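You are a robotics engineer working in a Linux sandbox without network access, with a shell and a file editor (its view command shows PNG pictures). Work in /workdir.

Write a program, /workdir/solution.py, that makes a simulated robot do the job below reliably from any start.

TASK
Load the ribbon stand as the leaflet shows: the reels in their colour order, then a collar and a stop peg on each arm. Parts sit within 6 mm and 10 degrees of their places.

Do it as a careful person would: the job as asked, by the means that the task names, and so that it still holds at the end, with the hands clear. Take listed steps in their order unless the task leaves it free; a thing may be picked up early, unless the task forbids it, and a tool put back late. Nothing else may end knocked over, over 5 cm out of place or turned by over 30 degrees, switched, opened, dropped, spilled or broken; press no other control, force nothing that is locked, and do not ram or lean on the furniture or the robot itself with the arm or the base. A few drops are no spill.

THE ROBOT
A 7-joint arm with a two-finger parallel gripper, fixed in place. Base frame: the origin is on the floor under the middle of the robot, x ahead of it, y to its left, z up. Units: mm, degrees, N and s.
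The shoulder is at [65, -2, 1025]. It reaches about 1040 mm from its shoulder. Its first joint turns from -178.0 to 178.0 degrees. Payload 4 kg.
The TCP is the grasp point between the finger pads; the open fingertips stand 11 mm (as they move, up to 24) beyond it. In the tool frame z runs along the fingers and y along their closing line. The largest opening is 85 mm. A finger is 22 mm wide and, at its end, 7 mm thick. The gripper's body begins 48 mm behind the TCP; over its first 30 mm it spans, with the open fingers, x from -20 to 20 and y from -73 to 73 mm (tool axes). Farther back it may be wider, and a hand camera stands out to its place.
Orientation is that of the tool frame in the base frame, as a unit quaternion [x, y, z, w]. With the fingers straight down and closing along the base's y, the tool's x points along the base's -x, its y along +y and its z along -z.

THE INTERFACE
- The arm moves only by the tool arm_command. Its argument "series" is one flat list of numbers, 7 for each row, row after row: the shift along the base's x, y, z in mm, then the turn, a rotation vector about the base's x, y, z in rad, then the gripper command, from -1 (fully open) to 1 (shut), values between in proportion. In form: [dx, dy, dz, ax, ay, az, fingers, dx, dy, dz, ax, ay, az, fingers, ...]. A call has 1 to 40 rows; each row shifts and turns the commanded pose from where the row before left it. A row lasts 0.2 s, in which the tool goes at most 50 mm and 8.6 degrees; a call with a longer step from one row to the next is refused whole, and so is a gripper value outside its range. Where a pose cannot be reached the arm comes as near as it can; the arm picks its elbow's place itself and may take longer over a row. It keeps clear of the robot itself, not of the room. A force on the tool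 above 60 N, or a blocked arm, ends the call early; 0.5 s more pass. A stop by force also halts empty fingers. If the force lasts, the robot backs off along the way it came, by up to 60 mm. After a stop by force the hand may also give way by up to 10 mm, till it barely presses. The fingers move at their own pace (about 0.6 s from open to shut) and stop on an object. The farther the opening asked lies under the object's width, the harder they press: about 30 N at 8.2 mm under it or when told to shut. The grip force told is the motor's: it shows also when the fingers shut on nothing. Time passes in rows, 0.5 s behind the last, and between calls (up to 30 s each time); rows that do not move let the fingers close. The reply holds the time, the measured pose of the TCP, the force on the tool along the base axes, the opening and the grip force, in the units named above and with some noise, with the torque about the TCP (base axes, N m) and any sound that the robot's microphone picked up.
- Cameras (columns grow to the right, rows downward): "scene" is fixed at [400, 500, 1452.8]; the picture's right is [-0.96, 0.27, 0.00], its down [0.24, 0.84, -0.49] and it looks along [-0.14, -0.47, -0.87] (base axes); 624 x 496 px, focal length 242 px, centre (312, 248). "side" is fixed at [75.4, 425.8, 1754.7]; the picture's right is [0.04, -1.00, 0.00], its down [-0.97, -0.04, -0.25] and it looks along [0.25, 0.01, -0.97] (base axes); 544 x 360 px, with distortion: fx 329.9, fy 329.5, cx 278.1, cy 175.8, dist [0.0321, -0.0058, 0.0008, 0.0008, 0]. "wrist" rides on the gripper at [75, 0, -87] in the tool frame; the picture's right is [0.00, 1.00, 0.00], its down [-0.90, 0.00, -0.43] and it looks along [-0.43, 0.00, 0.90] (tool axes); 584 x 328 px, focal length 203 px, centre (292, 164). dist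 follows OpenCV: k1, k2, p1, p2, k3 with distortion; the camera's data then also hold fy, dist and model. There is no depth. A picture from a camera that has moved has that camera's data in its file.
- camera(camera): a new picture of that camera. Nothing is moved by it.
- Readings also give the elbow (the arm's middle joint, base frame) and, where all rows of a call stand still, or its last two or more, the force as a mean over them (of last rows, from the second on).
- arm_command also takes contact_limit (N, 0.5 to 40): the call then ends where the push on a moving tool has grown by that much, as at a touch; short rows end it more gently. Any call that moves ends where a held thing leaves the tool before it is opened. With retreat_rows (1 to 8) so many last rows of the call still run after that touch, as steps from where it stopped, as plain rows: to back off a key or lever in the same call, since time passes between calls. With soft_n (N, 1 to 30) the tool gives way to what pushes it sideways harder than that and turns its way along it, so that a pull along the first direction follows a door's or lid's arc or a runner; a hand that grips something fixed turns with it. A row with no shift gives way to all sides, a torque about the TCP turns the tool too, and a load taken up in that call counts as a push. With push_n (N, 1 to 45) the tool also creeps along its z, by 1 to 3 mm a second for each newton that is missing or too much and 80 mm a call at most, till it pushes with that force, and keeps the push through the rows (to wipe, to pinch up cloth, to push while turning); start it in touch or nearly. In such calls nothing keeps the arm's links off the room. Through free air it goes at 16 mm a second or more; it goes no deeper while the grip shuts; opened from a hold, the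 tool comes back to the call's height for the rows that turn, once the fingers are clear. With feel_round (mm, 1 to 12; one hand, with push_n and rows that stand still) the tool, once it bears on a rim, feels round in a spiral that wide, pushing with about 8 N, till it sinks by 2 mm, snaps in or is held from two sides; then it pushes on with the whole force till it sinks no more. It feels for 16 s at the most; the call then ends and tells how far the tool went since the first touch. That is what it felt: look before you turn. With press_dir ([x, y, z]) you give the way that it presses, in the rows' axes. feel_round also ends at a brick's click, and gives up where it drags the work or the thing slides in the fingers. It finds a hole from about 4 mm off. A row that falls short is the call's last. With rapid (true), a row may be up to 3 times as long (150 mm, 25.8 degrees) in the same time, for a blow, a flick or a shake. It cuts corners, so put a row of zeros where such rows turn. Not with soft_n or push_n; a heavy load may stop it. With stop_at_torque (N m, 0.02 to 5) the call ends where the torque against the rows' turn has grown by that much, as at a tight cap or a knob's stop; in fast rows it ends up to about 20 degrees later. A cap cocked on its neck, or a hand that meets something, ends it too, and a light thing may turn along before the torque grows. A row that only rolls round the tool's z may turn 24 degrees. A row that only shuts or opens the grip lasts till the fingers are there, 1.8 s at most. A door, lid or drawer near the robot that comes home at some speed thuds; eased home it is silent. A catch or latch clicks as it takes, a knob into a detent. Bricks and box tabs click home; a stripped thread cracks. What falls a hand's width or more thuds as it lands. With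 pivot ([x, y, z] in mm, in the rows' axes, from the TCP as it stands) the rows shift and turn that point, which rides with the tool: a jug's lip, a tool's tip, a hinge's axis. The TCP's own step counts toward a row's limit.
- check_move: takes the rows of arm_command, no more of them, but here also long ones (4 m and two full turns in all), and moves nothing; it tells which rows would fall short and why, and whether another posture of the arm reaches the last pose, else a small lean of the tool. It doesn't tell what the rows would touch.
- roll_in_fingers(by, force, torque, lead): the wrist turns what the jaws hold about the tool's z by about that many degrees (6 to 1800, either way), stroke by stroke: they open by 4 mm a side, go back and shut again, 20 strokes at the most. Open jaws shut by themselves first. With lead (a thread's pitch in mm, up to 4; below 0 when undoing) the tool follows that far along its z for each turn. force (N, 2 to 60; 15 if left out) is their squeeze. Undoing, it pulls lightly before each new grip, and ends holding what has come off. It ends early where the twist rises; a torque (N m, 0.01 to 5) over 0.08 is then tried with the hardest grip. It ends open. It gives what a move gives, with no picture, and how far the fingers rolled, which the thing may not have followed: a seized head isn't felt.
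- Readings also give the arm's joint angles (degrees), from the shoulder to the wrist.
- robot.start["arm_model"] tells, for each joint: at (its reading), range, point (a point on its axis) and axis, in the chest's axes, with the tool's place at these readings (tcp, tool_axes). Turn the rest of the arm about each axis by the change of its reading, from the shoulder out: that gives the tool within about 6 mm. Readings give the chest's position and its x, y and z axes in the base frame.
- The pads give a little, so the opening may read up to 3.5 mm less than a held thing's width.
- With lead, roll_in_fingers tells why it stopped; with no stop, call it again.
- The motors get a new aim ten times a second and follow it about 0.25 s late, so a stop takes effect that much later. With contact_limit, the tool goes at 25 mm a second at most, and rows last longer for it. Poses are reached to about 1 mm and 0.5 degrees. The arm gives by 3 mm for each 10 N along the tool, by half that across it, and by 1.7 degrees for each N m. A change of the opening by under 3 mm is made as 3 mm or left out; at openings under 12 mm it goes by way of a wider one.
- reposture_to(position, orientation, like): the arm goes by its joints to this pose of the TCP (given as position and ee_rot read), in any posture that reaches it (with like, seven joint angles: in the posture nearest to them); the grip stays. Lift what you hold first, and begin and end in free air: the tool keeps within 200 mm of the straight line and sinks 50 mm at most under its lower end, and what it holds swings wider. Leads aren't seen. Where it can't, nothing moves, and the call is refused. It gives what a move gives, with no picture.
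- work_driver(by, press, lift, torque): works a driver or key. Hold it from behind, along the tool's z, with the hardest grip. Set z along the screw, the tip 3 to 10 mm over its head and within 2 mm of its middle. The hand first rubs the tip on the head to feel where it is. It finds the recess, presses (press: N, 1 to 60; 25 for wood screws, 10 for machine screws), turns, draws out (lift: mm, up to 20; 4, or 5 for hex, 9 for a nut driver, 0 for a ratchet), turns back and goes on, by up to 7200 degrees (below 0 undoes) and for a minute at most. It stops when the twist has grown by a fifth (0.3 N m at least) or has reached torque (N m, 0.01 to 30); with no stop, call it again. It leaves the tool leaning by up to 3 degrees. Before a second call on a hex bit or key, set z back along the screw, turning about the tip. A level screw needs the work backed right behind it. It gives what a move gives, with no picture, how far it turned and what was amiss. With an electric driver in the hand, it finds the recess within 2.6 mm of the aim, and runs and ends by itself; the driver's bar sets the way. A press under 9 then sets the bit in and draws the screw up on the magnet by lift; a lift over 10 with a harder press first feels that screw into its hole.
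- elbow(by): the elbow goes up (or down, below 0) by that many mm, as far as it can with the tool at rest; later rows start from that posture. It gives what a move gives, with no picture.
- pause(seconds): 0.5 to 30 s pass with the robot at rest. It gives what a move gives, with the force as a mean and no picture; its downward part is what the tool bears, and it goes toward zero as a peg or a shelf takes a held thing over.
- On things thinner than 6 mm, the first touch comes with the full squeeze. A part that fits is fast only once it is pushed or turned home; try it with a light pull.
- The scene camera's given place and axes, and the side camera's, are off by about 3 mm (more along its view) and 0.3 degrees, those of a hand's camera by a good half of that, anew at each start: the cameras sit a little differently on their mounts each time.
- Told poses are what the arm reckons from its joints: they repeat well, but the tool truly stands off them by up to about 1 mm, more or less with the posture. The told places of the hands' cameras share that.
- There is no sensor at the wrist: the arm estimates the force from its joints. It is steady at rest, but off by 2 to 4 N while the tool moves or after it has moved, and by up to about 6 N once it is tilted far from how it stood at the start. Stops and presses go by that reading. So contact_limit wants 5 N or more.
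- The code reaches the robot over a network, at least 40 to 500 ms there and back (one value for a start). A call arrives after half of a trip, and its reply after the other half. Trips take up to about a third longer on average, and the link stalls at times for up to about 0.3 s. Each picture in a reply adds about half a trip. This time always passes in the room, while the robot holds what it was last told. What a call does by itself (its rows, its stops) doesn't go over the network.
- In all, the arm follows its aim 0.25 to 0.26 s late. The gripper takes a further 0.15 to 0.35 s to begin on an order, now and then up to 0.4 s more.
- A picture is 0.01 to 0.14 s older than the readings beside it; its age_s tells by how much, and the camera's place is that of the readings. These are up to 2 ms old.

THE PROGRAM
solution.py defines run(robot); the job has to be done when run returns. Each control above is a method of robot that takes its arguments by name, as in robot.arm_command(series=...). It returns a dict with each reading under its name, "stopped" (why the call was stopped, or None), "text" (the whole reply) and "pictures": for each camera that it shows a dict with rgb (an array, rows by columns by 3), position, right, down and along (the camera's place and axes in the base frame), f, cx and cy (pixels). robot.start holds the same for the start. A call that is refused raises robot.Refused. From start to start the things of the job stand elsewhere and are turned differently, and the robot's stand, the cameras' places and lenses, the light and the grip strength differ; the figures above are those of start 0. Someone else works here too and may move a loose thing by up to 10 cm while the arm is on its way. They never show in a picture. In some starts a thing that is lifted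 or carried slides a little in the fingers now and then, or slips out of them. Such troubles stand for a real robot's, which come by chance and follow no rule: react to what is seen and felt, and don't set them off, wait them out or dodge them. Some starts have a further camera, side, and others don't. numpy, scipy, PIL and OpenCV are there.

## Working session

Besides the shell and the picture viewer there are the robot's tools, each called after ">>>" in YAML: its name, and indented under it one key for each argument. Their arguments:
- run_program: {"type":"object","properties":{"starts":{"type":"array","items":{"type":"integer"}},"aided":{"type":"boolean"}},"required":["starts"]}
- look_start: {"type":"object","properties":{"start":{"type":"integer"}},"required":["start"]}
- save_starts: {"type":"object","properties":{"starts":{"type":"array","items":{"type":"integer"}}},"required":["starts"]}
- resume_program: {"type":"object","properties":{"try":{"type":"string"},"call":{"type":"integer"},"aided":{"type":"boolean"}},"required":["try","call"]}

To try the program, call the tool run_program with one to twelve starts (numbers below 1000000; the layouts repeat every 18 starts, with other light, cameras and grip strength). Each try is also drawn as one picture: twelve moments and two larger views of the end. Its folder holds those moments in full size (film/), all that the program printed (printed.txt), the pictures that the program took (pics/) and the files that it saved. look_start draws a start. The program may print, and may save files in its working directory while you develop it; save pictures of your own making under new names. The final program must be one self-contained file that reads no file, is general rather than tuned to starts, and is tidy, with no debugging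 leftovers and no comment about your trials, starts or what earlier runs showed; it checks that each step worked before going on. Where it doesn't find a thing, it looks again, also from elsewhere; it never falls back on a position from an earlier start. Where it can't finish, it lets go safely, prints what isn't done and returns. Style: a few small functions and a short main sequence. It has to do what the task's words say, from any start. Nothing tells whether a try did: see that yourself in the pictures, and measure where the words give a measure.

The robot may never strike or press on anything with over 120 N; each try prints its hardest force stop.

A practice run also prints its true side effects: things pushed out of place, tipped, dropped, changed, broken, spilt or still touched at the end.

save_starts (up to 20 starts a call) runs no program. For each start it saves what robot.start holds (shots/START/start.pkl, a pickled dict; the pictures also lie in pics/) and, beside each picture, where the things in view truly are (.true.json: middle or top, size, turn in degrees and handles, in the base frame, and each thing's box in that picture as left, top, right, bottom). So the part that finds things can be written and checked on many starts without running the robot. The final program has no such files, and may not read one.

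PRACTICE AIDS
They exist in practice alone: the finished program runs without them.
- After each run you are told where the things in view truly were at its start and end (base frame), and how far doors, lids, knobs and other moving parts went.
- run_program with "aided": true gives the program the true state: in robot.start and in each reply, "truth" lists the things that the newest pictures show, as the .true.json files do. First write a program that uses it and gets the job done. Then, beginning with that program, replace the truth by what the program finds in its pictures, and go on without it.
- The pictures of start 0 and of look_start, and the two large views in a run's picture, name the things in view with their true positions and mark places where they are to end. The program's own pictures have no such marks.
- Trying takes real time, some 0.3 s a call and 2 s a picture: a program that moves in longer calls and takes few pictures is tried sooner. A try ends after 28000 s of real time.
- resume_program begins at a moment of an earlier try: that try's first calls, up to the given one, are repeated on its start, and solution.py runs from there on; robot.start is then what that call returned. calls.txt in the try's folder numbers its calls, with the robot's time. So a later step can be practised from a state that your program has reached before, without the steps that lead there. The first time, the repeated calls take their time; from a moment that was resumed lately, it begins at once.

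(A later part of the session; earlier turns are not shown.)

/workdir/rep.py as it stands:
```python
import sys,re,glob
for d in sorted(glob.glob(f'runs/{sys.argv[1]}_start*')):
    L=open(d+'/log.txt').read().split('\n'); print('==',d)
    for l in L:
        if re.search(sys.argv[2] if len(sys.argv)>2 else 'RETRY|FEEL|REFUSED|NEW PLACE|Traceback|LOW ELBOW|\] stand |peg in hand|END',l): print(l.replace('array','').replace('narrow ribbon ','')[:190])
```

```bash
cd /workdir && sed -n '421,$p' dev/job.py; cat dev/dbg.py; cat dev/fault.py; cat build.sh
```

```text
    """Gets the hand empty and clear. What it holds is laid down, unless it is round the rod."""
    for attempt in range(4):
        with suppress(Retry):
            if not arm.held or arm.state["width"] < 2.5:
                return release(arm, 14)
            left, ahead, height = stand.local(arm.position + arm.rotation.apply(arm.held.centre))
            if attempt == 3 or (abs(left) < ROD_END + arm.held.half and np.hypot(ahead, height - ROD_HEIGHT) < 12):
                return let_go(arm, 120)
            return set_down(arm, stand, view, side)


def carry_out(arm, stand, action, kind, side, seat):
    """Tries a step till it has worked, each time from a new look."""
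    view, arm.blocked = None, []
    for attempt in range(ATTEMPTS):
        try:
            arm.grip(OPEN)
            view = overlook(arm, stand, attempt)
            return action(arm, stand, view, kind, side, seat)
        except Retry:
            recover(arm, stand, view, side)
            if attempt == ATTEMPTS - 1:
                raise


def run(robot):
    arm, steps = Arm(robot), list(STEPS)
    try:
        stand = measure_stand(arm)
        while steps:
            carry_out(arm, stand, *steps[0])
            steps.pop(0)
        overlook(arm, stand, 0)
    except (Retry, robot.Refused) as trouble:
        print("Stopped:", trouble)
    for _, kind, side, _ in steps:
        print("Not done:", kind, "on the", "left" if side == LEFT else "right", "arm")


# ---------------------------------------------------------------- development logging
import sys as _sys, time as _time, pickle as _pickle, traceback as _tb
np.set_printoptions(precision=1, suppress=True, linewidth=200)
_S = dict(f=None, n=0, truth=None, stand=None, arm=None, prev={})
def _log(*a):
    if _S['f'] is None: _S['f'] = open('log.txt', 'w')
    t = _S['arm'].state['t'] if _S['arm'] else 0
    print(f'[{_S["n"]} {t:.0f}s]', *a, file=_S['f'], flush=True)
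def _true(kind):
    out = []
    for t in _S['truth'] or []:
        if {'peg': 'stop peg', 'collar': 'wooden collar'}.get(kind, 'narrow ribbon reel') == t['name']: out.append(t)
    return out
def _near(kind, p):
    T = _true(kind)
    return min(T, key=lambda t: np.linalg.norm(t['centre'] - p)) if T else None
class _Robot:
    def __init__(s, r): s.r = r; s.start = r.start; s.Refused = r.Refused
    def __getattr__(s, name):
        def call(**kw):
            _S['n'] += 1
            try: out = getattr(s.r, name)(**kw)
            except s.Refused as e: _log('REFUSED', name, e); raise
            if name == 'camera':
                _S['truth'] = out.get('truth'); _log('   picture')
                for t in _S['truth'] or []:
                    k = (t['name'], tuple(t['centre']))
                    if k not in _S['prev'] and _S['stand'] and _S['prev'] and t['centre'][2] < 800 and any(w in t['name'] for w in ('reel', 'collar', 'peg')) and _S['arm'].opening > 0 \
                            and all(np.linalg.norm(np.subtract(c, t['centre'])) > 2.5 for n, c in _S['prev'] if n == t['name']):
                        _log('   NEW PLACE', t['name'], _S['stand'].local(np.array(t['centre'])), t['yaw'], t['tilt'])
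                    _S['prev'][k] = 1
            else:
                extra = [x[:160] for x in out['text'].split('\n') if x.split(':')[0] not in out and x.strip()]
                if 'feel_round' in kw: _log('    FEEL', (out['stopped'] or '')[:70], _S['stand'].local(np.array(out['position'])) - _S['stand'].local(_S['arm'].position), out['ft_force'])
                elif out['stopped'] or extra: _log('   ', name, 'STOP' if out['stopped'] else '', (out['stopped'] or '').replace('the force on the tool changed by as much as was asked', 'touch').split(';')[0][:100], extra if not out['stopped'] else '', out['ft_force'], 'w', out['width'])
                if out['elbow'][2] < 1100: _log('   LOW ELBOW', out['elbow'], out['joint angles'])
            return out
        return call
def _wrap(name, after=None, before=None):
    f = globals()[name]
    def g(*a, **k):
        if before: before(*a)
        r = f(*a, **k)
        if after: after(r, *a)
        return r
    globals()[name] = g
def _st(r, arm):
    _S['stand'] = r; _log('stand', r.holes[1].round(2).tolist(), r.holes[-1].round(2).tolist(), 'table %.2f' % r.table, 'mount', View.mount.round(2).tolist())
    _pickle.dump(dict(holes=r.holes, mount=View.mount, white=View.white), open('stand.pkl', 'wb'))
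_wrap('measure_stand', _st, lambda arm: _S.update(arm=arm))
def _adj(r, holes, S):
    _S['res'] = [(i, np.round(v.place().project(r[i]) - p, 2).tolist()) for v, i, p in S]
    _log('  adjust', len(S), r.round(2).tolist(), 'rms %.2f' % np.sqrt(np.mean([np.square(e) for i, e in _S['res']] or [0])))
_wrap('adjust', _adj)
_wrap('spot_rod', lambda r, v: _log('rod', r if r is None else r.mean(0)))
def _sp(r, view, stand, kind):
    o = []
    if _sys._getframe(2).f_code.co_name in ('overlook', '<listcomp>'): return
    for p in r:
        t = _near(kind, p.centre); e = ''
        if t:
            c = np.array(t['centre']) - (13 * level(t['yaw'] + 90) if kind == 'peg' else 0); e = f' err {stand.local(p.centre) - stand.local(c)}'
        o.append(f'{stand.local(p.centre)} ax {bearing(p.axis):.0f}/{p.axis[2]:.0f} m{p.misfit:.2f}{e}')
    _log('  spot', kind, 'eye %.0f' % stand.local(view.eye)[2], ' | '.join(o))
_wrap('spot', _sp)
def _tool(arm, kind):
    t = _near(kind, arm.position)
    return None if t is None else (arm.rotation.inv().apply(t['centre'] - arm.position), t['tilt'])
_wrap('find_face', lambda r, v, held: _log('  in hand', r.kind, r.centre, 'pitch %.1f' % r.pitch, 'was', held.centre, 'true', _tool(_S['arm'], held.kind), 'w', _S['arm'].state['width']))
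_wrap('pick', lambda r, arm, *a: _log('  picked', arm.held.kind, arm.held.centre, arm.held.axis, 'w', arm.state['width']))
_wrap('close_in', lambda r, arm, stand, *a: _log('  close_in', r and (stand.local(r[1]), r[2].as_euler('ZXY', degrees=True))))
_wrap('release', None, lambda arm, by: _log('  release at', _S['stand'].local(arm.position), arm.state['ft_force']))
_wrap('travel', None, lambda arm, *a: arm.held and _log('  TRAVEL HOLDING', arm.state['joint angles']))
_wrap('carry', None, lambda arm, st, v, p, r: _log('  carry to', st.local(p), 'z', st.local(r.apply(UP) + st.foot) * 100, 'x', st.local(r.apply([1, 0, 0]) + st.foot) * 100))
_wrap('set_down', None, lambda *a: _log('  SET DOWN'))
_wrap('insert', None, lambda *a: _log('  insert'))
_wrap('recover', None, lambda arm, stand, *a: _log('RETRY', str(_sys.exc_info()[1])[:90], 'at', stand.local(arm.position), 'w', arm.state['width']))
_wrap('overlook', lambda v, arm, stand, *a: _log('  rings', [(r.kind, *stand.local(r.centre).round().astype(int).tolist()) for r in v.rings if abs(stand.local(r.centre)[1] + 166) > 8 or r.axis[2] > .5], len(v.rings)), lambda arm, stand, attempt: _log('OVERLOOK', attempt))
_wrap('on_rod', lambda r, v, st, *a: _log('  on_rod', a, r))
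_wrap('pegged', lambda r, v, st, *a: _log('  pegged', a, r))
_glide = Arm.glide
def _gl(s, p, *a):
    ok = _glide(s, p, *a)
    if not ok: _log('    NO GLIDE to', _S['stand'].local(p))
    return ok
Arm.glide = _gl
_move = Arm.move
def _mv(s, position, rotation=None, step=35.0, touch=None):
    p0 = s.position
    _move(s, position, rotation, step, touch)
    if touch and _S['stand']: _log('    guarded: short by', _S['stand'].local(s.position) - _S['stand'].local(position))
    elif np.linalg.norm(s.position - position) > 8: _log('    MOVE SHORT', s.position - position, s.state['joint angles'])
Arm.move = _mv
_look = Arm.look
def _lk(s):
    v = _look(s)
    _S.setdefault('looks', []).append((_S['n'], s.position, s.rotation.as_quat(), s.state['width'], _S['truth']))
    return v
Arm.look = _lk
_settle = Arm.settle
def _se(s, *a):
    _settle(s, *a)
    if s.held and s.held.kind == 'peg' and s.robot.start.get('truth'):
        s.look(); _log('    peg in hand', _tool(s, 'peg'), 'est', s.held.centre + 13 * s.held.axis, 'tcp', _S['stand'].local(s.position))
Arm.settle = _se
_grip = Arm.grip
def _gr(s, opening):
    if opening == 0 and s.opening == 26 and s.robot.start.get('truth'):
        s.look(); _log('    before shutting', _tool(s, 'peg'))
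    _grip(s, opening)
Arm.grip = _gr
_run = run
def run(robot):
    t0 = _time.process_time()
    try: _run(_Robot(robot))
    except Exception: _log(_tb.format_exc()); print('CRASH', _tb.format_exc()[-300:])
    _pickle.dump(_S.get('looks'), open('looks.pkl', 'wb'))
    _log('END cpu %.0f' % (_time.process_time() - t0))
    for t in _S['truth'] or []: _log('   ', t['name'], _S['stand'].local(np.array(t['centre'])), t['tilt'])


# ---------------------------------------------------------------- practice only: deliberate drops
_F = dict(rng=None, count={})
def _faulty(name):
    f = globals()[name]
    def g(arm, stand, view, side, *a):
        if _F['rng'] is None: _F['rng'] = np.random.default_rng(int(abs(View.mount).sum() * 1e4))
        rng, key = _F['rng'], (arm.held.kind, side)
        if key not in _F['count']:
            _F['count'][key] = 1
            if name == 'thread' and abs(arm.held.pitch) < 5 and rng.random() < 0.55:
                r = along_rod(arm, stand, side)
                p = stand.at(side * 194, rng.uniform(HIGH_LANE, 0), CARRY) if rng.random() < 0.5 else stand.at(rng.uniform(-200, 200), HIGH_LANE, CARRY)
                carry(arm, stand, view, p, r)
                if rng.random() < 0.8: arm.move(p, r * Rotation.from_euler('y', 55, degrees=True))
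                _log('RETRY-DROP', arm.held.kind, stand.local(arm.position)); arm.grip(OPEN); arm.rest(); arm.grip(0); raise Retry('dropped')
        if name == 'insert' and facing_hole(stand, side).apply(arm.held.axis)[2] < -0.99 and _F['count'][key] < 2 and rng.random() < 0.5:
            _F['count'][key] += 1
            r = facing_hole(stand, side); p = stand.holes[side] - r.apply(arm.held.centre + 37 * arm.held.axis) + UP * 20 + stand.ahead * min(rng.uniform(-110, 60), rng.uniform(-4, 4))
            carry(arm, stand, view, p, r); _log('RETRY-DROP peg', stand.local(arm.position)); arm.grip(30); raise Retry('dropped')
        return f(arm, stand, view, side, *a)
    globals()[name] = g
_faulty('thread'); _faulty('insert')
#!/bin/bash
cd /workdir; cat dev/base.py dev/vis.py dev/parts.py dev/job.py > solution.py
[ "$1" = clean ] || cat dev/dbg.py >> solution.py
[ "$1" = fault ] && cat dev/fault.py >> solution.py
python3 -c "import solution"
```

```bash
cd /workdir && ./build.sh && cat dig.sh seg.sh && ls
```

```text
#!/bin/bash
python3 rep.py $1 "${2:-RETRY(?! dropped)|REFUSED|NEW PLACE|Traceback|LOW ELBOW|MOVE SHORT|HOLDING}" 2>/dev/null | sed 's/; the commanded pose is now the measured one*//; s/stopped in row [0-9]*: //; s/the held thing left the tool/SLIP/; s/  */ /g; s/\[ /[/g' | cut -c1-${3:-110}
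#!/bin/bash
# seg.sh run from to
grep -v "picture\|on_rod\|pegged" runs/$1/log.txt | awk -F'[][ ]' -v a=$2 -v b=$3 '$2>=a && $2<=b' | sed 's/array//g; s/  */ /g; s/\[ /[/g' | cut -c1-${4:-200}
build.sh
cal0.npy
dev
dev_014
dev_019
dev_022
dig.sh
ed.py
geo.py
ih.py
lib0.py
loose.pkl
mc.py
mm.py
mont.py
pics
rep.py
runs
seg.sh
shots
show.py
solution.py
solution_v1.py
start0
t1.py
t10.py
t11.py
t12.py
t13.py
t14.py
t15.py
t16.py
t17.py
t18.py
t19.py
t2.py
t20.py
t21.py
t22.py
t23.py
t24.py
t25.py
t26.py
t27.py
t28.py
t29.py
t3.py
t30.py
t31.py
t32.py
t33.py
t34.py
t35.py
t36.py
t37.py
t38.py
t39.py
t4.py
t40.py
t5.py
t6.py
t7.py
t8.py
t9.py
tl.py
v
zg.py
```

>>> run_program:
  starts: [48,50,52,56,57,59]
  aided: true

```text
start 48: the program ran to its end; ended at 816 s after 374 calls; force stops 0; side effects: none; picture: runs/023_start48/film.png
truly, at the start (base frame, mm): narrow ribbon reel middle [332.0, 464.0, 763.0], turned 130.0 degrees; narrow ribbon reel middle [549.0, 247.0, 763.0], turned 130.0 degrees; narrow ribbon reel middle [373.0, 423.0, 763.0], turned 130.0 degrees; narrow ribbon reel middle [590.0, 206.0, 763.0], turned 130.0 degrees; narrow ribbon reel middle [291.0, 505.0, 763.0], turned 130.0 degrees; narrow ribbon reel middle [508.0, 288.0, 763.0], turned 130.0 degrees; wooden collar middle [250.0, 546.0, 754.0], turned -49.0 degrees; stop peg middle [321.0, 618.0, 737.0], turned -77.0 degrees; wooden collar middle [631.0, 165.0, 754.0], turned -49.0 degrees; stop peg middle [647.0, 213.0, 738.0], turned -37.0 degrees
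truly, at the end (base frame, mm): narrow ribbon reel middle [538.0, 492.0, 838.0], turned 45.0 degrees; narrow ribbon reel middle [519.0, 511.0, 838.0], turned -135.0 degrees; narrow ribbon reel middle [501.0, 529.0, 838.0], turned -135.0 degrees; narrow ribbon reel middle [577.0, 453.0, 838.0], turned 45.0 degrees; narrow ribbon reel middle [595.0, 434.0, 838.0], turned 45.0 degrees; narrow ribbon reel middle [614.0, 416.0, 838.0], turned 45.0 degrees; wooden collar middle [486.0, 543.0, 838.0], turned 45.0 degrees; stop peg middle [473.0, 556.0, 844.0], turned 102.0 degrees; wooden collar middle [628.0, 402.0, 838.0], turned 45.0 degrees; stop peg middle [641.0, 389.0, 844.0], turned -169.0 degrees
truly, parts that move: light switch rocker turns from -7 (shut) to 7 (open) degrees: 7 at the start, 7 to 7 on the way, 7 at the end

start 50: the program ran to its end; ended at 885 s after 489 calls; force stops 0; side effects: none; picture: runs/023_start50/film.png
truly, at the start (base frame, mm): narrow ribbon reel middle [226.0, 429.0, 763.0], turned 130.0 degrees; narrow ribbon reel middle [443.0, 212.0, 763.0], turned 130.0 degrees; narrow ribbon reel middle [267.0, 387.0, 763.0], turned 130.0 degrees; narrow ribbon reel middle [484.0, 171.0, 763.0], turned 130.0 degrees; narrow ribbon reel middle [185.0, 470.0, 763.0], turned 130.0 degrees; narrow ribbon reel middle [402.0, 253.0, 763.0], turned 130.0 degrees; wooden collar middle [144.0, 511.0, 754.0], turned -49.0 degrees; stop peg middle [309.0, 254.0, 737.0], turned -180.0 degrees; wooden collar middle [525.0, 130.0, 754.0], turned -49.0 degrees; stop peg middle [425.0, 124.0, 737.0], turned -58.0 degrees
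truly, at the end (base frame, mm): narrow ribbon reel middle [431.0, 457.0, 838.0], turned 45.0 degrees; narrow ribbon reel middle [413.0, 475.0, 838.0], turned 45.0 degrees; narrow ribbon reel middle [395.0, 494.0, 838.0], turned -135.0 degrees; narrow ribbon reel middle [471.0, 417.0, 838.0], turned 45.0 degrees; narrow ribbon reel middle [489.0, 399.0, 838.0], turned 45.0 degrees; narrow ribbon reel middle [508.0, 380.0, 838.0], turned 45.0 degrees; wooden collar middle [380.0, 508.0, 838.0], turned 45.0 degrees; stop peg middle [368.0, 520.0, 844.0], turned -22.0 degrees; wooden collar middle [522.0, 366.0, 838.0], turned 45.0 degrees; stop peg middle [535.0, 354.0, 844.0], turned 169.0 degrees
truly, parts that move: light switch rocker turns from -7 (shut) to 7 (open) degrees: 7 at the start, 7 to 7 on the way, 7 at the end

start 52: the program ran to its end; ended at 684 s after 413 calls; force stops 0; side effects: none; picture: runs/023_start52/film.png
truly, at the start (base frame, mm): narrow ribbon reel middle [332.0, 464.0, 763.0], turned 130.0 degrees; narrow ribbon reel middle [549.0, 247.0, 763.0], turned 130.0 degrees; narrow ribbon reel middle [373.0, 423.0, 763.0], turned 130.0 degrees; narrow ribbon reel middle [590.0, 206.0, 763.0], turned 130.0 degrees; narrow ribbon reel middle [291.0, 505.0, 763.0], turned 130.0 degrees; narrow ribbon reel middle [508.0, 288.0, 763.0], turned 130.0 degrees; wooden collar middle [250.0, 546.0, 754.0], turned -49.0 degrees; stop peg middle [466.0, 390.0, 737.0], turned 26.0 degrees; wooden collar middle [631.0, 165.0, 754.0], turned -49.0 degrees; stop peg middle [444.0, 247.0, 737.0], turned 65.0 degrees
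truly, at the end (base frame, mm): narrow ribbon reel middle [538.0, 492.0, 838.0], turned 45.0 degrees; narrow ribbon reel middle [519.0, 511.0, 838.0], turned 45.0 degrees; narrow ribbon reel middle [501.0, 529.0, 838.0], turned 45.0 degrees; narrow ribbon reel middle [577.0, 452.0, 838.0], turned -135.0 degrees; narrow ribbon reel middle [595.0, 434.0, 838.0], turned -135.0 degrees; narrow ribbon reel middle [614.0, 416.0, 838.0], turned -135.0 degrees; wooden collar middle [486.0, 543.0, 838.0], turned 45.0 degrees; stop peg middle [473.0, 556.0, 844.0], turned 79.0 degrees; wooden collar middle [628.0, 402.0, 838.0], turned 45.0 degrees; stop peg middle [641.0, 389.0, 844.0], turned -166.0 degrees
truly, parts that move: light switch rocker turns from -7 (shut) to 7 (open) degrees: 7 at the start, 7 to 7 on the way, 7 at the end

start 56: the program ran to its end; ended at 867 s after 460 calls; force stops 0; side effects: none; picture: runs/023_start56/film.png
truly, at the start (base frame, mm): narrow ribbon reel middle [262.0, 535.0, 763.0], turned 130.0 degrees; narrow ribbon reel middle [478.0, 318.0, 763.0], turned 130.0 degrees; narrow ribbon reel middle [303.0, 494.0, 763.0], turned 130.0 degrees; narrow ribbon reel middle [519.0, 277.0, 763.0], turned 130.0 degrees; narrow ribbon reel middle [221.0, 576.0, 763.0], turned 130.0 degrees; narrow ribbon reel middle [437.0, 359.0, 763.0], turned 130.0 degrees; wooden collar middle [180.0, 617.0, 754.0], turned -49.0 degrees; stop peg middle [467.0, 455.0, 737.0], turned -154.0 degrees; wooden collar middle [560.0, 236.0, 754.0], turned -49.0 degrees; stop peg middle [118.0, 567.0, 737.0], turned -79.0 degrees
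truly, at the end (base frame, mm): narrow ribbon reel middle [467.0, 563.0, 838.0], turned 45.0 degrees; narrow ribbon reel middle [448.0, 581.0, 838.0], turned 45.0 degrees; narrow ribbon reel middle [430.0, 600.0, 838.0], turned -135.0 degrees; narrow ribbon reel middle [506.0, 523.0, 838.0], turned 45.0 degrees; narrow ribbon reel middle [525.0, 505.0, 838.0], turned -135.0 degrees; narrow ribbon reel middle [543.0, 487.0, 838.0], turned -135.0 degrees; wooden collar middle [416.0, 614.0, 838.0], turned 45.0 degrees; stop peg middle [570.0, 460.0, 844.0], turned 56.0 degrees; wooden collar middle [557.0, 472.0, 838.0], turned 45.0 degrees; stop peg middle [403.0, 627.0, 844.0], turned 79.0 degrees
truly, parts that move: light switch rocker turns from -7 (shut) to 7 (open) degrees: 7 at the start, 7 to 7 on the way, 7 at the end

start 57: the program ran to its end; ended at 686 s after 400 calls; force stops 0; side effects: none; picture: runs/023_start57/film.png
truly, at the start (base frame, mm): narrow ribbon reel middle [262.0, 464.0, 763.0], turned 130.0 degrees; narrow ribbon reel middle [478.0, 247.0, 763.0], turned 130.0 degrees; narrow ribbon reel middle [303.0, 423.0, 763.0], turned 130.0 degrees; narrow ribbon reel middle [519.0, 206.0, 763.0], turned 130.0 degrees; narrow ribbon reel middle [221.0, 505.0, 763.0], turned 130.0 degrees; narrow ribbon reel middle [437.0, 288.0, 763.0], turned 130.0 degrees; wooden collar middle [180.0, 546.0, 754.0], turned -49.0 degrees; stop peg middle [384.0, 241.0, 737.0], turned 80.0 degrees; wooden collar middle [560.0, 165.0, 754.0], turned -49.0 degrees; stop peg middle [342.0, 523.0, 737.0], turned -179.0 degrees
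truly, at the end (base frame, mm): narrow ribbon reel middle [467.0, 492.0, 838.0], turned 45.0 degrees; narrow ribbon reel middle [448.0, 511.0, 838.0], turned 45.0 degrees; narrow ribbon reel middle [430.0, 529.0, 838.0], turned 45.0 degrees; narrow ribbon reel middle [506.0, 453.0, 838.0], turned 45.0 degrees; narrow ribbon reel middle [525.0, 434.0, 838.0], turned -135.0 degrees; narrow ribbon reel middle [543.0, 416.0, 838.0], turned -135.0 degrees; wooden collar middle [416.0, 543.0, 838.0], turned 45.0 degrees; stop peg middle [570.0, 389.0, 844.0], turned -146.0 degrees; wooden collar middle [557.0, 402.0, 838.0], turned 45.0 degrees; stop peg middle [403.0, 555.0, 844.0], turned 101.0 degrees
truly, parts that move: light switch rocker turns from -7 (shut) to 7 (open) degrees: 7 at the start, 7 to 7 on the way, 7 at the end

start 59: the program ran to its end; ended at 902 s after 523 calls; force stops 0; side effects: none; picture: runs/023_start59/film.png
truly, at the start (base frame, mm): narrow ribbon reel middle [297.0, 429.0, 763.0], turned 130.0 degrees; narrow ribbon reel middle [513.0, 212.0, 763.0], turned 130.0 degrees; narrow ribbon reel middle [338.0, 387.0, 763.0], turned 130.0 degrees; narrow ribbon reel middle [554.0, 171.0, 763.0], turned 130.0 degrees; narrow ribbon reel middle [256.0, 470.0, 763.0], turned 130.0 degrees; narrow ribbon reel middle [472.0, 253.0, 763.0], turned 130.0 degrees; wooden collar middle [215.0, 511.0, 754.0], turned -49.0 degrees; stop peg middle [256.0, 373.0, 737.0], turned -36.0 degrees; wooden collar middle [595.0, 130.0, 754.0], turned -49.0 degrees; stop peg middle [738.0, 183.0, 737.0], turned 58.0 degrees; waxed holder block middle [723.0, -12.0, 746.0], turned 43.0 degrees
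truly, at the end (base frame, mm): narrow ribbon reel middle [502.0, 457.0, 838.0], turned 45.0 degrees; narrow ribbon reel middle [484.0, 475.0, 838.0], turned 45.0 degrees; narrow ribbon reel middle [465.0, 493.0, 838.0], turned -135.0 degrees; narrow ribbon reel middle [542.0, 417.0, 838.0], turned 45.0 degrees; narrow ribbon reel middle [560.0, 399.0, 838.0], turned 45.0 degrees; narrow ribbon reel middle [578.0, 380.0, 838.0], turned 45.0 degrees; wooden collar middle [451.0, 508.0, 838.0], turned 45.0 degrees; stop peg middle [438.0, 520.0, 844.0], turned -51.0 degrees; wooden collar middle [593.0, 366.0, 838.0], turned 45.0 degrees; stop peg middle [605.0, 353.0, 844.0], turned 169.0 degrees
truly, parts that move: light switch rocker turns from -7 (shut) to 7 (open) degrees: 7 at the start, 7 to 7 on the way, 7 at the end
```

```bash
cd /workdir && ./dig.sh 023 'RETRY|REFUSED|NEW PLACE|Traceback|LOW ELBOW|MOVE SHORT|HOLDING|NO GLIDE' 130
```

```text
== runs/023_start48
[281 617s] RETRY the peg needs another grasp at [-246. -105.2 31.7] w 6.1
[295 652s] NEW PLACE stop peg [-216.1 -57.4 4.4] -15.0 90
== runs/023_start50
[197 345s] RETRY SLIP at [193.9 -13.4 63. ] w 47.2
[209 365s] NEW PLACE reel [178.5 -60.8 27.9] -135.0 90
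[319 568s] RETRY the peg needs another grasp at [-199.1 -253.8 34. ] w 14.0
[320 572s] NO GLIDE to [-199.1 -110. 118. ]
[320 572s] TRAVEL HOLDING [30.2, 25.1, 15.9, 117.4, -10.5, 38.6, -157.7]
[333 598s] NEW PLACE stop peg [-171.6 -53.1 5.9] -15.0 90
[386 685s] RETRY the peg needs another grasp at [-34.5 -235.7 31.7] w 5.9
[399 713s] NEW PLACE stop peg [164.3 -65. 5.9] -135.0 90
[412 732s] RETRY the peg needs another grasp at [178.5 -64. 101.4] w 13.7
[425 762s] NEW PLACE stop peg [207.4 -26.1 5.9] -105.0 90
[445 804s] RETRY SLIP at [206. -94.4 166.8] w 0.0
[451 817s] NEW PLACE stop peg [140.3 -65. 5.9] 77.0 90
== runs/023_start52
[137 231s] RETRY the yellow has slipped at [194.3 -1.2 117.1] w 50.9
[149 250s] NEW PLACE reel [184.7 -65.8 27.7] 136.0 90
[295 496s] MOVE SHORT [6.4 -5. 0.2] [53.8, 51.2, -1.3, 64.0, 4.5, 50.2, 78.1]
[313 521s] RETRY the peg needs another grasp at [-92.5 -234.8 30.1] w 13.9
[326 552s] NEW PLACE stop peg [-207.1 -59.8 5.7] 15.0 90
== runs/023_start56
[115 204s] RETRY the pink has slipped at [-192.9 -1.1 117. ] w 50.0
[127 228s] NEW PLACE reel [-160.9 -63.9 28.5] 130.0 90
[127 228s] NEW PLACE stop peg [-137.5 -12.3 6.5] 19.0 90
[317 584s] RETRY the peg needs another grasp at [-180.6 -32.5 79.5] w 14.0
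[334 621s] NEW PLACE stop peg [-245.7 -89.3 6.5] -135.0 90
[347 644s] RETRY the peg needs another grasp at [-259.7 -89.5 30.8] w 13.7
[360 671s] NEW PLACE stop peg [-167.9 -56.8 6.5] -165.0 90
[412 766s] RETRY the peg needs another grasp at [285.6 -254.6 31.4] w 14.0
[425 797s] NEW PLACE stop peg [170.1 -79.7 6.5] -90.0 90
== runs/023_start57
[281 480s] RETRY the peg needs another grasp at [-102.1 -227.4 33.7] w 13.9
[295 511s] NEW PLACE stop peg [-166.3 -60.6 6.4] 15.0 90
[348 594s] RETRY the peg needs another grasp at [160.3 -68.7 104.2] w 13.7
[362 619s] NEW PLACE stop peg [207.7 -58.5 6.4] -105.0 90
== runs/023_start59
[64 92s] RETRY the blue needs another grasp at [-194. -1.1 117.9] w 58.0
[71 109s] MOVE SHORT [3.6 -0.9 10.9] [-2.4, 74.8, -55.9, 51.7, 32.3, 77.8, 100.7]
[79 120s] NEW PLACE reel [-178.4 -62.2 28. ] 66.0 90
[312 518s] RETRY the peg needs another grasp at [-345.1 -23.3 33.2] w 14.0
[325 550s] NEW PLACE stop peg [-209.5 -56.6 6. ] 15.0 90
[374 626s] RETRY the peg needs another grasp at [141. -245. 31.3] w 14.0
[387 653s] NEW PLACE stop peg [219. -54. 6.] -60.0 90
[400 673s] RETRY the peg needs another grasp at [223.1 -65.4 32.6] w 13.7
[414 702s] NEW PLACE stop peg [94.5 -79.4 6. ] -75.0 90
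[448 778s] RETRY SLIP at [123.7 -109.9 181.9] w 0.0
[453 786s] NEW PLACE stop peg [66.2 -165.6 6. ] -74.0 90
[466 806s] RETRY the peg needs another grasp at [63. -153.8 39.5] w 14.0
[484 839s] NEW PLACE stop peg [214.1 -58.9 6. ] 90.0 90
```

>>> run_program:
  starts: [60,61,62,63,64,65,66,67,68,69,70,71]
  aided: true

```text
start 60: the program ran to its end; ended at 812 s after 474 calls; force stops 0; side effects: none; picture: runs/024_start60/film.png
truly, at the start (base frame, mm): narrow ribbon reel middle [191.0, 393.0, 763.0], turned 130.0 degrees; narrow ribbon reel middle [407.0, 177.0, 763.0], turned 130.0 degrees; narrow ribbon reel middle [232.0, 352.0, 763.0], turned 130.0 degrees; narrow ribbon reel middle [448.0, 136.0, 763.0], turned 130.0 degrees; narrow ribbon reel middle [150.0, 434.0, 763.0], turned 130.0 degrees; narrow ribbon reel middle [366.0, 218.0, 763.0], turned 130.0 degrees; wooden collar middle [109.0, 475.0, 754.0], turned -49.0 degrees; stop peg middle [355.0, 290.0, 737.0], turned -32.0 degrees; wooden collar middle [489.0, 95.0, 754.0], turned -49.0 degrees; stop peg middle [304.0, 461.0, 737.0], turned 134.0 degrees
truly, at the end (base frame, mm): narrow ribbon reel middle [396.0, 421.0, 838.0], turned 45.0 degrees; narrow ribbon reel middle [378.0, 440.0, 838.0], turned 45.0 degrees; narrow ribbon reel middle [359.0, 458.0, 838.0], turned 45.0 degrees; narrow ribbon reel middle [435.0, 382.0, 838.0], turned 45.0 degrees; narrow ribbon reel middle [454.0, 363.0, 838.0], turned 45.0 degrees; narrow ribbon reel middle [472.0, 345.0, 838.0], turned -135.0 degrees; wooden collar middle [345.0, 472.0, 838.0], turned 45.0 degrees; stop peg middle [499.0, 318.0, 844.0], turned -168.0 degrees; wooden collar middle [486.0,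 331.0, 838.0], turned 45.0 degrees; stop peg middle [332.0, 485.0, 844.0], turned 102.0 degrees
truly, parts that move: light switch rocker turns from -7 (shut) to 7 (open) degrees: 7 at the start, 7 to 7 on the way, 7 at the end

start 61: the program ran to its end; ended at 822 s after 413 calls; force stops 0; side effects: none; picture: runs/024_start61/film.png
truly, at the start (base frame, mm): narrow ribbon reel middle [368.0, 429.0, 763.0], turned 130.0 degrees; narrow ribbon reel middle [584.0, 212.0, 763.0], turned 130.0 degrees; narrow ribbon reel middle [409.0, 387.0, 763.0], turned 130.0 degrees; narrow ribbon reel middle [625.0, 171.0, 763.0], turned 130.0 degrees; narrow ribbon reel middle [327.0, 470.0, 763.0], turned 130.0 degrees; narrow ribbon reel middle [543.0, 253.0, 763.0], turned 130.0 degrees; wooden collar middle [286.0, 511.0, 754.0], turned -45.0 degrees; stop peg middle [503.0, 173.0, 737.0], turned -92.0 degrees; wooden collar middle [666.0, 130.0, 754.0], turned -49.0 degrees; stop peg middle [280.0, 612.0, 737.0], turned 82.0 degrees
truly, at the end (base frame, mm): narrow ribbon reel middle [573.0, 457.0, 838.0], turned 45.0 degrees; narrow ribbon reel middle [554.0, 475.0, 838.0], turned 45.0 degrees; narrow ribbon reel middle [536.0, 493.0, 838.0], turned 45.0 degrees; narrow ribbon reel middle [612.0, 417.0, 838.0], turned 45.0 degrees; narrow ribbon reel middle [631.0, 399.0, 838.0], turned 45.0 degrees; narrow ribbon reel middle [649.0, 380.0, 838.0], turned 45.0 degrees; wooden collar middle [522.0, 508.0, 838.0], turned 45.0 degrees; stop peg middle [676.0, 354.0, 844.0], turned 146.0 degrees; wooden collar middle [663.0, 366.0, 838.0], turned 45.0 degrees; stop peg middle [509.0, 520.0, 844.0], turned 171.0 degrees
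truly, parts that move: light switch rocker turns from -7 (shut) to 7 (open) degrees: 7 at the start, 7 to 7 on the way, 7 at the end

start 62: the program ran to its end; ended at 756 s after 399 calls; force stops 0; side effects: none; picture: runs/024_start62/film.png
truly, at the start (base frame, mm): narrow ribbon reel middle [262.0, 322.0, 763.0], turned 130.0 degrees; narrow ribbon reel middle [478.0, 106.0, 763.0], turned 130.0 degrees; narrow ribbon reel middle [303.0, 281.0, 763.0], turned 130.0 degrees; narrow ribbon reel middle [519.0, 65.0, 763.0], turned 130.0 degrees; narrow ribbon reel middle [221.0, 363.0, 763.0], turned 130.0 degrees; narrow ribbon reel middle [437.0, 147.0, 763.0], turned 130.0 degrees; wooden collar middle [180.0, 404.0, 754.0], turned -49.0 degrees; stop peg middle [382.0, 275.0, 737.0], turned 85.0 degrees; wooden collar middle [560.0, 24.0, 754.0], turned -49.0 degrees; stop peg middle [498.0, -34.0, 737.0], turned -159.0 degrees
truly, at the end (base frame, mm): narrow ribbon reel middle [467.0, 351.0, 838.0], turned 45.0 degrees; narrow ribbon reel middle [448.0, 369.0, 838.0], turned 45.0 degrees; narrow ribbon reel middle [430.0, 388.0, 838.0], turned -136.0 degrees; narrow ribbon reel middle [506.0, 311.0, 838.0], turned 45.0 degrees; narrow ribbon reel middle [525.0, 293.0, 838.0], turned -135.0 degrees; narrow ribbon reel middle [543.0, 274.0, 838.0], turned -135.0 degrees; wooden collar middle [416.0, 402.0, 838.0], turned 45.0 degrees; stop peg middle [403.0, 415.0, 844.0], turned 50.0 degrees; wooden collar middle [557.0, 260.0, 838.0], turned 45.0 degrees; stop peg middle [570.0, 247.0, 844.0], turned -168.0 degrees
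truly, parts that move: light switch rocker turns from -7 (shut) to 7 (open) degrees: 7 at the start, 7 to 7 on the way, 7 at the end

start 63: the program ran to its end; ended at 911 s after 471 calls; force stops 0; side effects: none; picture: runs/024_start63/film.png
truly, at the start (base frame, mm): narrow ribbon reel middle [297.0, 499.0, 763.0], turned 130.0 degrees; narrow ribbon reel middle [513.0, 283.0, 763.0], turned 130.0 degrees; narrow ribbon reel middle [338.0, 458.0, 763.0], turned 130.0 degrees; narrow ribbon reel middle [554.0, 242.0, 763.0], turned 130.0 degrees; narrow ribbon reel middle [256.0, 540.0, 763.0], turned 130.0 degrees; narrow ribbon reel middle [472.0, 324.0, 763.0], turned 130.0 degrees; wooden collar middle [215.0, 581.0, 754.0], turned -49.0 degrees; stop peg middle [380.0, 568.0, 737.0], turned 108.0 degrees; wooden collar middle [595.0, 201.0, 754.0], turned -49.0 degrees; stop peg middle [197.0, 488.0, 737.0], turned -152.0 degrees
truly, at the end (base frame, mm): narrow ribbon reel middle [502.0, 527.0, 838.0], turned 45.0 degrees; narrow ribbon reel middle [484.0, 546.0, 838.0], turned -135.0 degrees; narrow ribbon reel middle [465.0, 564.0, 838.0], turned -135.0 degrees; narrow ribbon reel middle [542.0, 488.0, 838.0], turned 45.0 degrees; narrow ribbon reel middle [560.0, 469.0, 838.0], turned 45.0 degrees; narrow ribbon reel middle [578.0, 451.0, 838.0], turned 45.0 degrees; wooden collar middle [451.0, 578.0, 838.0], turned 45.0 degrees; stop peg middle [606.0, 424.0, 844.0], turned 33.0 degrees; wooden collar middle [593.0, 437.0, 838.0], turned 45.0 degrees; stop peg middle [438.0, 592.0, 844.0], turned 80.0 degrees
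truly, parts that move: light switch rocker turns from -7 (shut) to 7 (open) degrees: 7 at the start, 7 to 7 on the way, 7 at the end

start 64: the program ran to its end; ended at 937 s after 517 calls; force stops 0; side effects: none; picture: runs/024_start64/film.png
truly, at the start (base frame, mm): narrow ribbon reel middle [297.0, 570.0, 763.0], turned 130.0 degrees; narrow ribbon reel middle [513.0, 354.0, 763.0], turned 130.0 degrees; narrow ribbon reel middle [338.0, 529.0, 763.0], turned 130.0 degrees; narrow ribbon reel middle [554.0, 313.0, 763.0], turned 130.0 degrees; narrow ribbon reel middle [256.0, 611.0, 763.0], turned 130.0 degrees; narrow ribbon reel middle [472.0, 395.0, 763.0], turned 130.0 degrees; wooden collar middle [215.0, 652.0, 754.0], turned -49.0 degrees; stop peg middle [509.0, 263.0, 737.0], turned 79.0 degrees; wooden collar middle [595.0, 272.0, 754.0], turned -49.0 degrees; stop peg middle [628.0, 401.0, 737.0], turned 85.0 degrees; waxed holder block middle [723.0, 129.0, 746.0], turned 43.0 degrees
truly, at the end (base frame, mm): narrow ribbon reel middle [502.0, 598.0, 838.0], turned 45.0 degrees; narrow ribbon reel middle [484.0, 617.0, 838.0], turned -135.0 degrees; narrow ribbon reel middle [465.0, 635.0, 838.0], turned -135.0 degrees; narrow ribbon reel middle [542.0, 559.0, 838.0], turned 45.0 degrees; narrow ribbon reel middle [560.0, 540.0, 838.0], turned -135.0 degrees; narrow ribbon reel middle [578.0, 522.0, 838.0], turned -135.0 degrees; wooden collar middle [451.0, 649.0, 838.0], turned 45.0 degrees; stop peg middle [605.0, 495.0, 844.0], turned 162.0 degrees; wooden collar middle [593.0, 508.0, 838.0], turned 45.0 degrees; stop peg middle [438.0, 661.0, 844.0], turned 79.0 degrees
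truly, parts that move: light switch rocker turns from -7 (shut) to 7 (open) degrees: 7 at the start, 7 to 7 on the way, 7 at the end

start 65: the program ran to its end; ended at 809 s after 445 calls; force stops 0; side effects: none; picture: runs/024_start65/film.png
truly, at the start (base frame, mm): narrow ribbon reel middle [297.0, 358.0, 763.0], turned 130.0 degrees; narrow ribbon reel middle [513.0, 141.0, 763.0], turned 130.0 degrees; narrow ribbon reel middle [338.0, 317.0, 763.0], turned 130.0 degrees; narrow ribbon reel middle [554.0, 100.0, 763.0], turned 130.0 degrees; narrow ribbon reel middle [256.0, 399.0, 763.0], turned 130.0 degrees; narrow ribbon reel middle [472.0, 182.0, 763.0], turned 130.0 degrees; wooden collar middle [215.0, 440.0, 754.0], turned -49.0 degrees; stop peg middle [488.0, 47.0, 737.0], turned -99.0 degrees; wooden collar middle [595.0, 59.0, 754.0], turned -49.0 degrees; stop peg middle [417.0, 341.0, 737.0], turned 22.0 degrees
truly, at the end (base frame, mm): narrow ribbon reel middle [502.0, 386.0, 838.0], turned -135.0 degrees; narrow ribbon reel middle [484.0, 405.0, 838.0], turned -135.0 degrees; narrow ribbon reel middle [465.0, 423.0, 838.0], turned -135.0 degrees; narrow ribbon reel middle [542.0, 346.0, 838.0], turned 45.0 degrees; narrow ribbon reel middle [560.0, 328.0, 838.0], turned -135.0 degrees; narrow ribbon reel middle [578.0, 310.0, 838.0], turned -135.0 degrees; wooden collar middle [451.0, 437.0, 838.0], turned 45.0 degrees; stop peg middle [606.0, 283.0, 844.0], turned 169.0 degrees; wooden collar middle [593.0, 296.0, 838.0], turned 45.0 degrees; stop peg middle [438.0, 449.0, 844.0], turned 90.0 degrees
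truly, parts that move: light switch rocker turns from -7 (shut) to 7 (open) degrees: 7 at the start, 7 to 7 on the way, 7 at the end

start 66: the program ran to its end; ended at 700 s after 390 calls; force stops 0; side effects: none; picture: runs/024_start66/film.png
truly, at the start (base frame, mm): narrow ribbon reel middle [332.0, 464.0, 763.0], turned 130.0 degrees; narrow ribbon reel middle [549.0, 247.0, 763.0], turned 130.0 degrees; narrow ribbon reel middle [373.0, 423.0, 763.0], turned 130.0 degrees; narrow ribbon reel middle [590.0, 206.0, 763.0], turned 130.0 degrees; narrow ribbon reel middle [291.0, 505.0, 763.0], turned 130.0 degrees; narrow ribbon reel middle [508.0, 288.0, 763.0], turned 130.0 degrees; wooden collar middle [250.0, 546.0, 754.0], turned -49.0 degrees; stop peg middle [321.0, 618.0, 737.0], turned -77.0 degrees; wooden collar middle [631.0, 165.0, 754.0], turned -49.0 degrees; stop peg middle [647.0, 213.0, 738.0], turned -37.0 degrees
truly, at the end (base frame, mm): narrow ribbon reel middle [537.0, 492.0, 838.0], turned 45.0 degrees; narrow ribbon reel middle [519.0, 511.0, 838.0], turned 45.0 degrees; narrow ribbon reel middle [501.0, 529.0, 838.0], turned -135.0 degrees; narrow ribbon reel middle [577.0, 453.0, 838.0], turned -135.0 degrees; narrow ribbon reel middle [595.0, 434.0, 838.0], turned -135.0 degrees; narrow ribbon reel middle [614.0, 416.0, 838.0], turned -135.0 degrees; wooden collar middle [486.0, 543.0, 838.0], turned 45.0 degrees; stop peg middle [473.0, 556.0, 844.0], turned 100.0 degrees; wooden collar middle [628.0, 402.0, 838.0], turned 45.0 degrees; stop peg middle [641.0, 389.0, 844.0], turned 169.0 degrees
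truly, parts that move: light switch rocker turns from -7 (shut) to 7 (open) degrees: 7 at the start, 7 to 7 on the way, 7 at the end

start 67: the program ran to its end; ended at 694 s after 407 calls; force stops 1, the hardest at 60 N; side effects: none; picture: runs/024_start67/film.png
truly, at the start (base frame, mm): narrow ribbon reel middle [332.0, 464.0, 763.0], turned 130.0 degrees; narrow ribbon reel middle [549.0, 247.0, 763.0], turned 130.0 degrees; narrow ribbon reel middle [373.0, 423.0, 763.0], turned 130.0 degrees; narrow ribbon reel middle [590.0, 206.0, 763.0], turned 130.0 degrees; narrow ribbon reel middle [291.0, 505.0, 763.0], turned 130.0 degrees; narrow ribbon reel middle [508.0, 288.0, 763.0], turned 130.0 degrees; wooden collar middle [250.0, 546.0, 754.0], turned -49.0 degrees; stop peg middle [515.0, 166.0, 737.0], turned -62.0 degrees; wooden collar middle [631.0, 165.0, 754.0], turned -49.0 degrees; stop peg middle [511.0, 366.0, 737.0], turned 132.0 degrees
truly, at the end (base frame, mm): narrow ribbon reel middle [537.0, 492.0, 838.0], turned 45.0 degrees; narrow ribbon reel middle [519.0, 511.0, 838.0], turned 45.0 degrees; narrow ribbon reel middle [501.0, 529.0, 838.0], turned 45.0 degrees; narrow ribbon reel middle [577.0, 453.0, 838.0], turned 45.0 degrees; narrow ribbon reel middle [595.0, 434.0, 838.0], turned 45.0 degrees; narrow ribbon reel middle [614.0, 416.0, 838.0], turned -135.0 degrees; wooden collar middle [487.0, 543.0, 838.0], turned 45.0 degrees; stop peg middle [641.0, 388.0, 844.0], turned 124.0 degrees; wooden collar middle [628.0, 402.0, 838.0], turned 45.0 degrees; stop peg middle [473.0, 556.0, 844.0], turned 79.0 degrees
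truly, parts that move: light switch rocker turns from -7 (shut) to 7 (open) degrees: 7 at the start, 7 to 7 on the way, 7 at the end

start 68: the program ran to its end; ended at 867 s after 491 calls; force stops 0; side effects: none; picture: runs/024_start68/film.png
truly, at the start (base frame, mm): narrow ribbon reel middle [226.0, 429.0, 763.0], turned 130.0 degrees; narrow ribbon reel middle [443.0, 212.0, 763.0], turned 130.0 degrees; narrow ribbon reel middle [267.0, 387.0, 763.0], turned 130.0 degrees; narrow ribbon reel middle [484.0, 171.0, 763.0], turned 130.0 degrees; narrow ribbon reel middle [185.0, 470.0, 763.0], turned 130.0 degrees; narrow ribbon reel middle [402.0, 253.0, 763.0], turned 130.0 degrees; wooden collar middle [144.0, 511.0, 754.0], turned -49.0 degrees; stop peg middle [309.0, 254.0, 737.0], turned -180.0 degrees; wooden collar middle [525.0, 130.0, 754.0], turned -49.0 degrees; stop peg middle [425.0, 124.0, 737.0], turned -58.0 degrees
truly, at the end (base frame, mm): narrow ribbon reel middle [431.0, 457.0, 838.0], turned 45.0 degrees; narrow ribbon reel middle [413.0, 475.0, 838.0], turned -135.0 degrees; narrow ribbon reel middle [395.0, 494.0, 838.0], turned -135.0 degrees; narrow ribbon reel middle [471.0, 417.0, 838.0], turned 45.0 degrees; narrow ribbon reel middle [489.0, 399.0, 838.0], turned 45.0 degrees; narrow ribbon reel middle [508.0, 380.0, 838.0], turned 45.0 degrees; wooden collar middle [380.0, 508.0, 838.0], turned 45.0 degrees; stop peg middle [368.0, 520.0, 844.0], turned 103.0 degrees; wooden collar middle [522.0, 366.0, 838.0], turned 45.0 degrees; stop peg middle [535.0, 354.0, 844.0], turned 124.0 degrees
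truly, parts that move: light switch rocker turns from -7 (shut) to 7 (open) degrees: 7 at the start, 7 to 7 on the way, 7 at the end

start 69: the program ran to its end; ended at 744 s after 431 calls; force stops 0; side effects: none; picture: runs/024_start69/film.png
truly, at the start (base frame, mm): narrow ribbon reel middle [297.0, 499.0, 763.0], turned 130.0 degrees; narrow ribbon reel middle [513.0, 283.0, 763.0], turned 130.0 degrees; narrow ribbon reel middle [338.0, 458.0, 763.0], turned 130.0 degrees; narrow ribbon reel middle [554.0, 242.0, 763.0], turned 130.0 degrees; narrow ribbon reel middle [256.0, 540.0, 763.0], turned 130.0 degrees; narrow ribbon reel middle [472.0, 324.0, 763.0], turned 130.0 degrees; wooden collar middle [215.0, 581.0, 754.0], turned -49.0 degrees; stop peg middle [367.0, 535.0, 737.0], turned -49.0 degrees; wooden collar middle [595.0, 201.0, 754.0], turned -49.0 degrees; stop peg middle [240.0, 652.0, 737.0], turned 71.0 degrees
truly, at the end (base frame, mm): narrow ribbon reel middle [502.0, 527.0, 838.0], turned 45.0 degrees; narrow ribbon reel middle [484.0, 546.0, 838.0], turned 45.0 degrees; narrow ribbon reel middle [465.0, 564.0, 838.0], turned -135.0 degrees; narrow ribbon reel middle [542.0, 488.0, 838.0], turned 45.0 degrees; narrow ribbon reel middle [560.0, 470.0, 838.0], turned -135.0 degrees; narrow ribbon reel middle [579.0, 451.0, 838.0], turned 45.0 degrees; wooden collar middle [451.0, 578.0, 838.0], turned 45.0 degrees; stop peg middle [606.0, 424.0, 844.0], turned -168.0 degrees; wooden collar middle [593.0, 437.0, 838.0], turned 45.0 degrees; stop peg middle [438.0, 591.0, 844.0], turned 52.0 degrees
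truly, parts that move: light switch rocker turns from -7 (shut) to 7 (open) degrees: 7 at the start, 7 to 7 on the way, 7 at the end

start 70: the program ran to its end; ended at 342 s after 183 calls; force stops 0; side effects: none; picture: runs/024_start70/film.png
truly, at the start (base frame, mm): narrow ribbon reel middle [332.0, 464.0, 763.0], turned 130.0 degrees; narrow ribbon reel middle [549.0, 247.0, 763.0], turned 130.0 degrees; narrow ribbon reel middle [373.0, 423.0, 763.0], turned 130.0 degrees; narrow ribbon reel middle [590.0, 206.0, 763.0], turned 130.0 degrees; narrow ribbon reel middle [291.0, 505.0, 763.0], turned 130.0 degrees; narrow ribbon reel middle [508.0, 288.0, 763.0], turned 130.0 degrees; wooden collar middle [250.0, 546.0, 754.0], turned -49.0 degrees; stop peg middle [466.0, 390.0, 737.0], turned 26.0 degrees; wooden collar middle [631.0, 165.0, 754.0], turned -49.0 degrees; stop peg middle [444.0, 247.0, 737.0], turned 65.0 degrees
truly, at the end (base frame, mm): narrow ribbon reel middle [332.0, 464.0, 763.0], turned 130.0 degrees; narrow ribbon reel middle [549.0, 247.0, 763.0], turned 130.0 degrees; narrow ribbon reel middle [373.0, 423.0, 763.0], turned 130.0 degrees; narrow ribbon reel middle [710.0, 421.0, 759.0], turned -127.0 degrees; narrow ribbon reel middle [291.0, 505.0, 763.0], turned 130.0 degrees; narrow ribbon reel middle [508.0, 288.0, 763.0], turned 130.0 degrees; wooden collar middle [250.0, 546.0, 754.0], turned -49.0 degrees; stop peg middle [466.0, 390.0, 737.0], turned 26.0 degrees; wooden collar middle [631.0, 165.0, 754.0], turned -49.0 degrees; stop peg middle [444.0, 247.0, 737.0], turned 65.0 degrees
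truly, parts that move: light switch rocker turns from -7 (shut) to 7 (open) degrees: 7 at the start, 7 to 7 on the way, 7 at the end
Stopped: out of reach
Not done: blue on the right arm
Not done: red on the left arm
Not done: pink on the right arm
Not done: yellow on the left arm
Not done: purple on the right arm
Not done: green on the left arm
Not done: collar on the right arm
Not done: collar on the left arm
Not done: rings on the right arm
Not done: rings on the left arm
Not done: peg on the right arm
Not done: peg on the left arm

start 71: the program ran to its end; ended at 713 s after 416 calls; force stops 0; side effects: none; picture: runs/024_start71/film.png
truly, at the start (base frame, mm): narrow ribbon reel middle [262.0, 464.0, 763.0], turned 130.0 degrees; narrow ribbon reel middle [478.0, 247.0, 763.0], turned 130.0 degrees; narrow ribbon reel middle [303.0, 423.0, 763.0], turned 130.0 degrees; narrow ribbon reel middle [519.0, 206.0, 763.0], turned 130.0 degrees; narrow ribbon reel middle [221.0, 505.0, 763.0], turned 130.0 degrees; narrow ribbon reel middle [437.0, 288.0, 763.0], turned 130.0 degrees; wooden collar middle [180.0, 546.0, 754.0], turned -49.0 degrees; stop peg middle [404.0, 393.0, 737.0], turned 33.0 degrees; wooden collar middle [560.0, 165.0, 754.0], turned -49.0 degrees; stop peg middle [420.0, 229.0, 737.0], turned -45.0 degrees
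truly, at the end (base frame, mm): narrow ribbon reel middle [467.0, 492.0, 838.0], turned 45.0 degrees; narrow ribbon reel middle [448.0, 511.0, 838.0], turned 45.0 degrees; narrow ribbon reel middle [430.0, 529.0, 838.0], turned 45.0 degrees; narrow ribbon reel middle [506.0, 452.0, 838.0], turned 45.0 degrees; narrow ribbon reel middle [525.0, 434.0, 838.0], turned 45.0 degrees; narrow ribbon reel middle [543.0, 416.0, 838.0], turned 45.0 degrees; wooden collar middle [416.0, 543.0, 838.0], turned 45.0 degrees; stop peg middle [402.0, 556.0, 844.0], turned 92.0 degrees; wooden collar middle [557.0, 402.0, 838.0], turned 45.0 degrees; stop peg middle [570.0, 389.0, 844.0], turned -33.0 degrees
truly, parts that move: light switch rocker turns from -7 (shut) to 7 (open) degrees: 7 at the start, 7 to 7 on the way, 7 at the end
```

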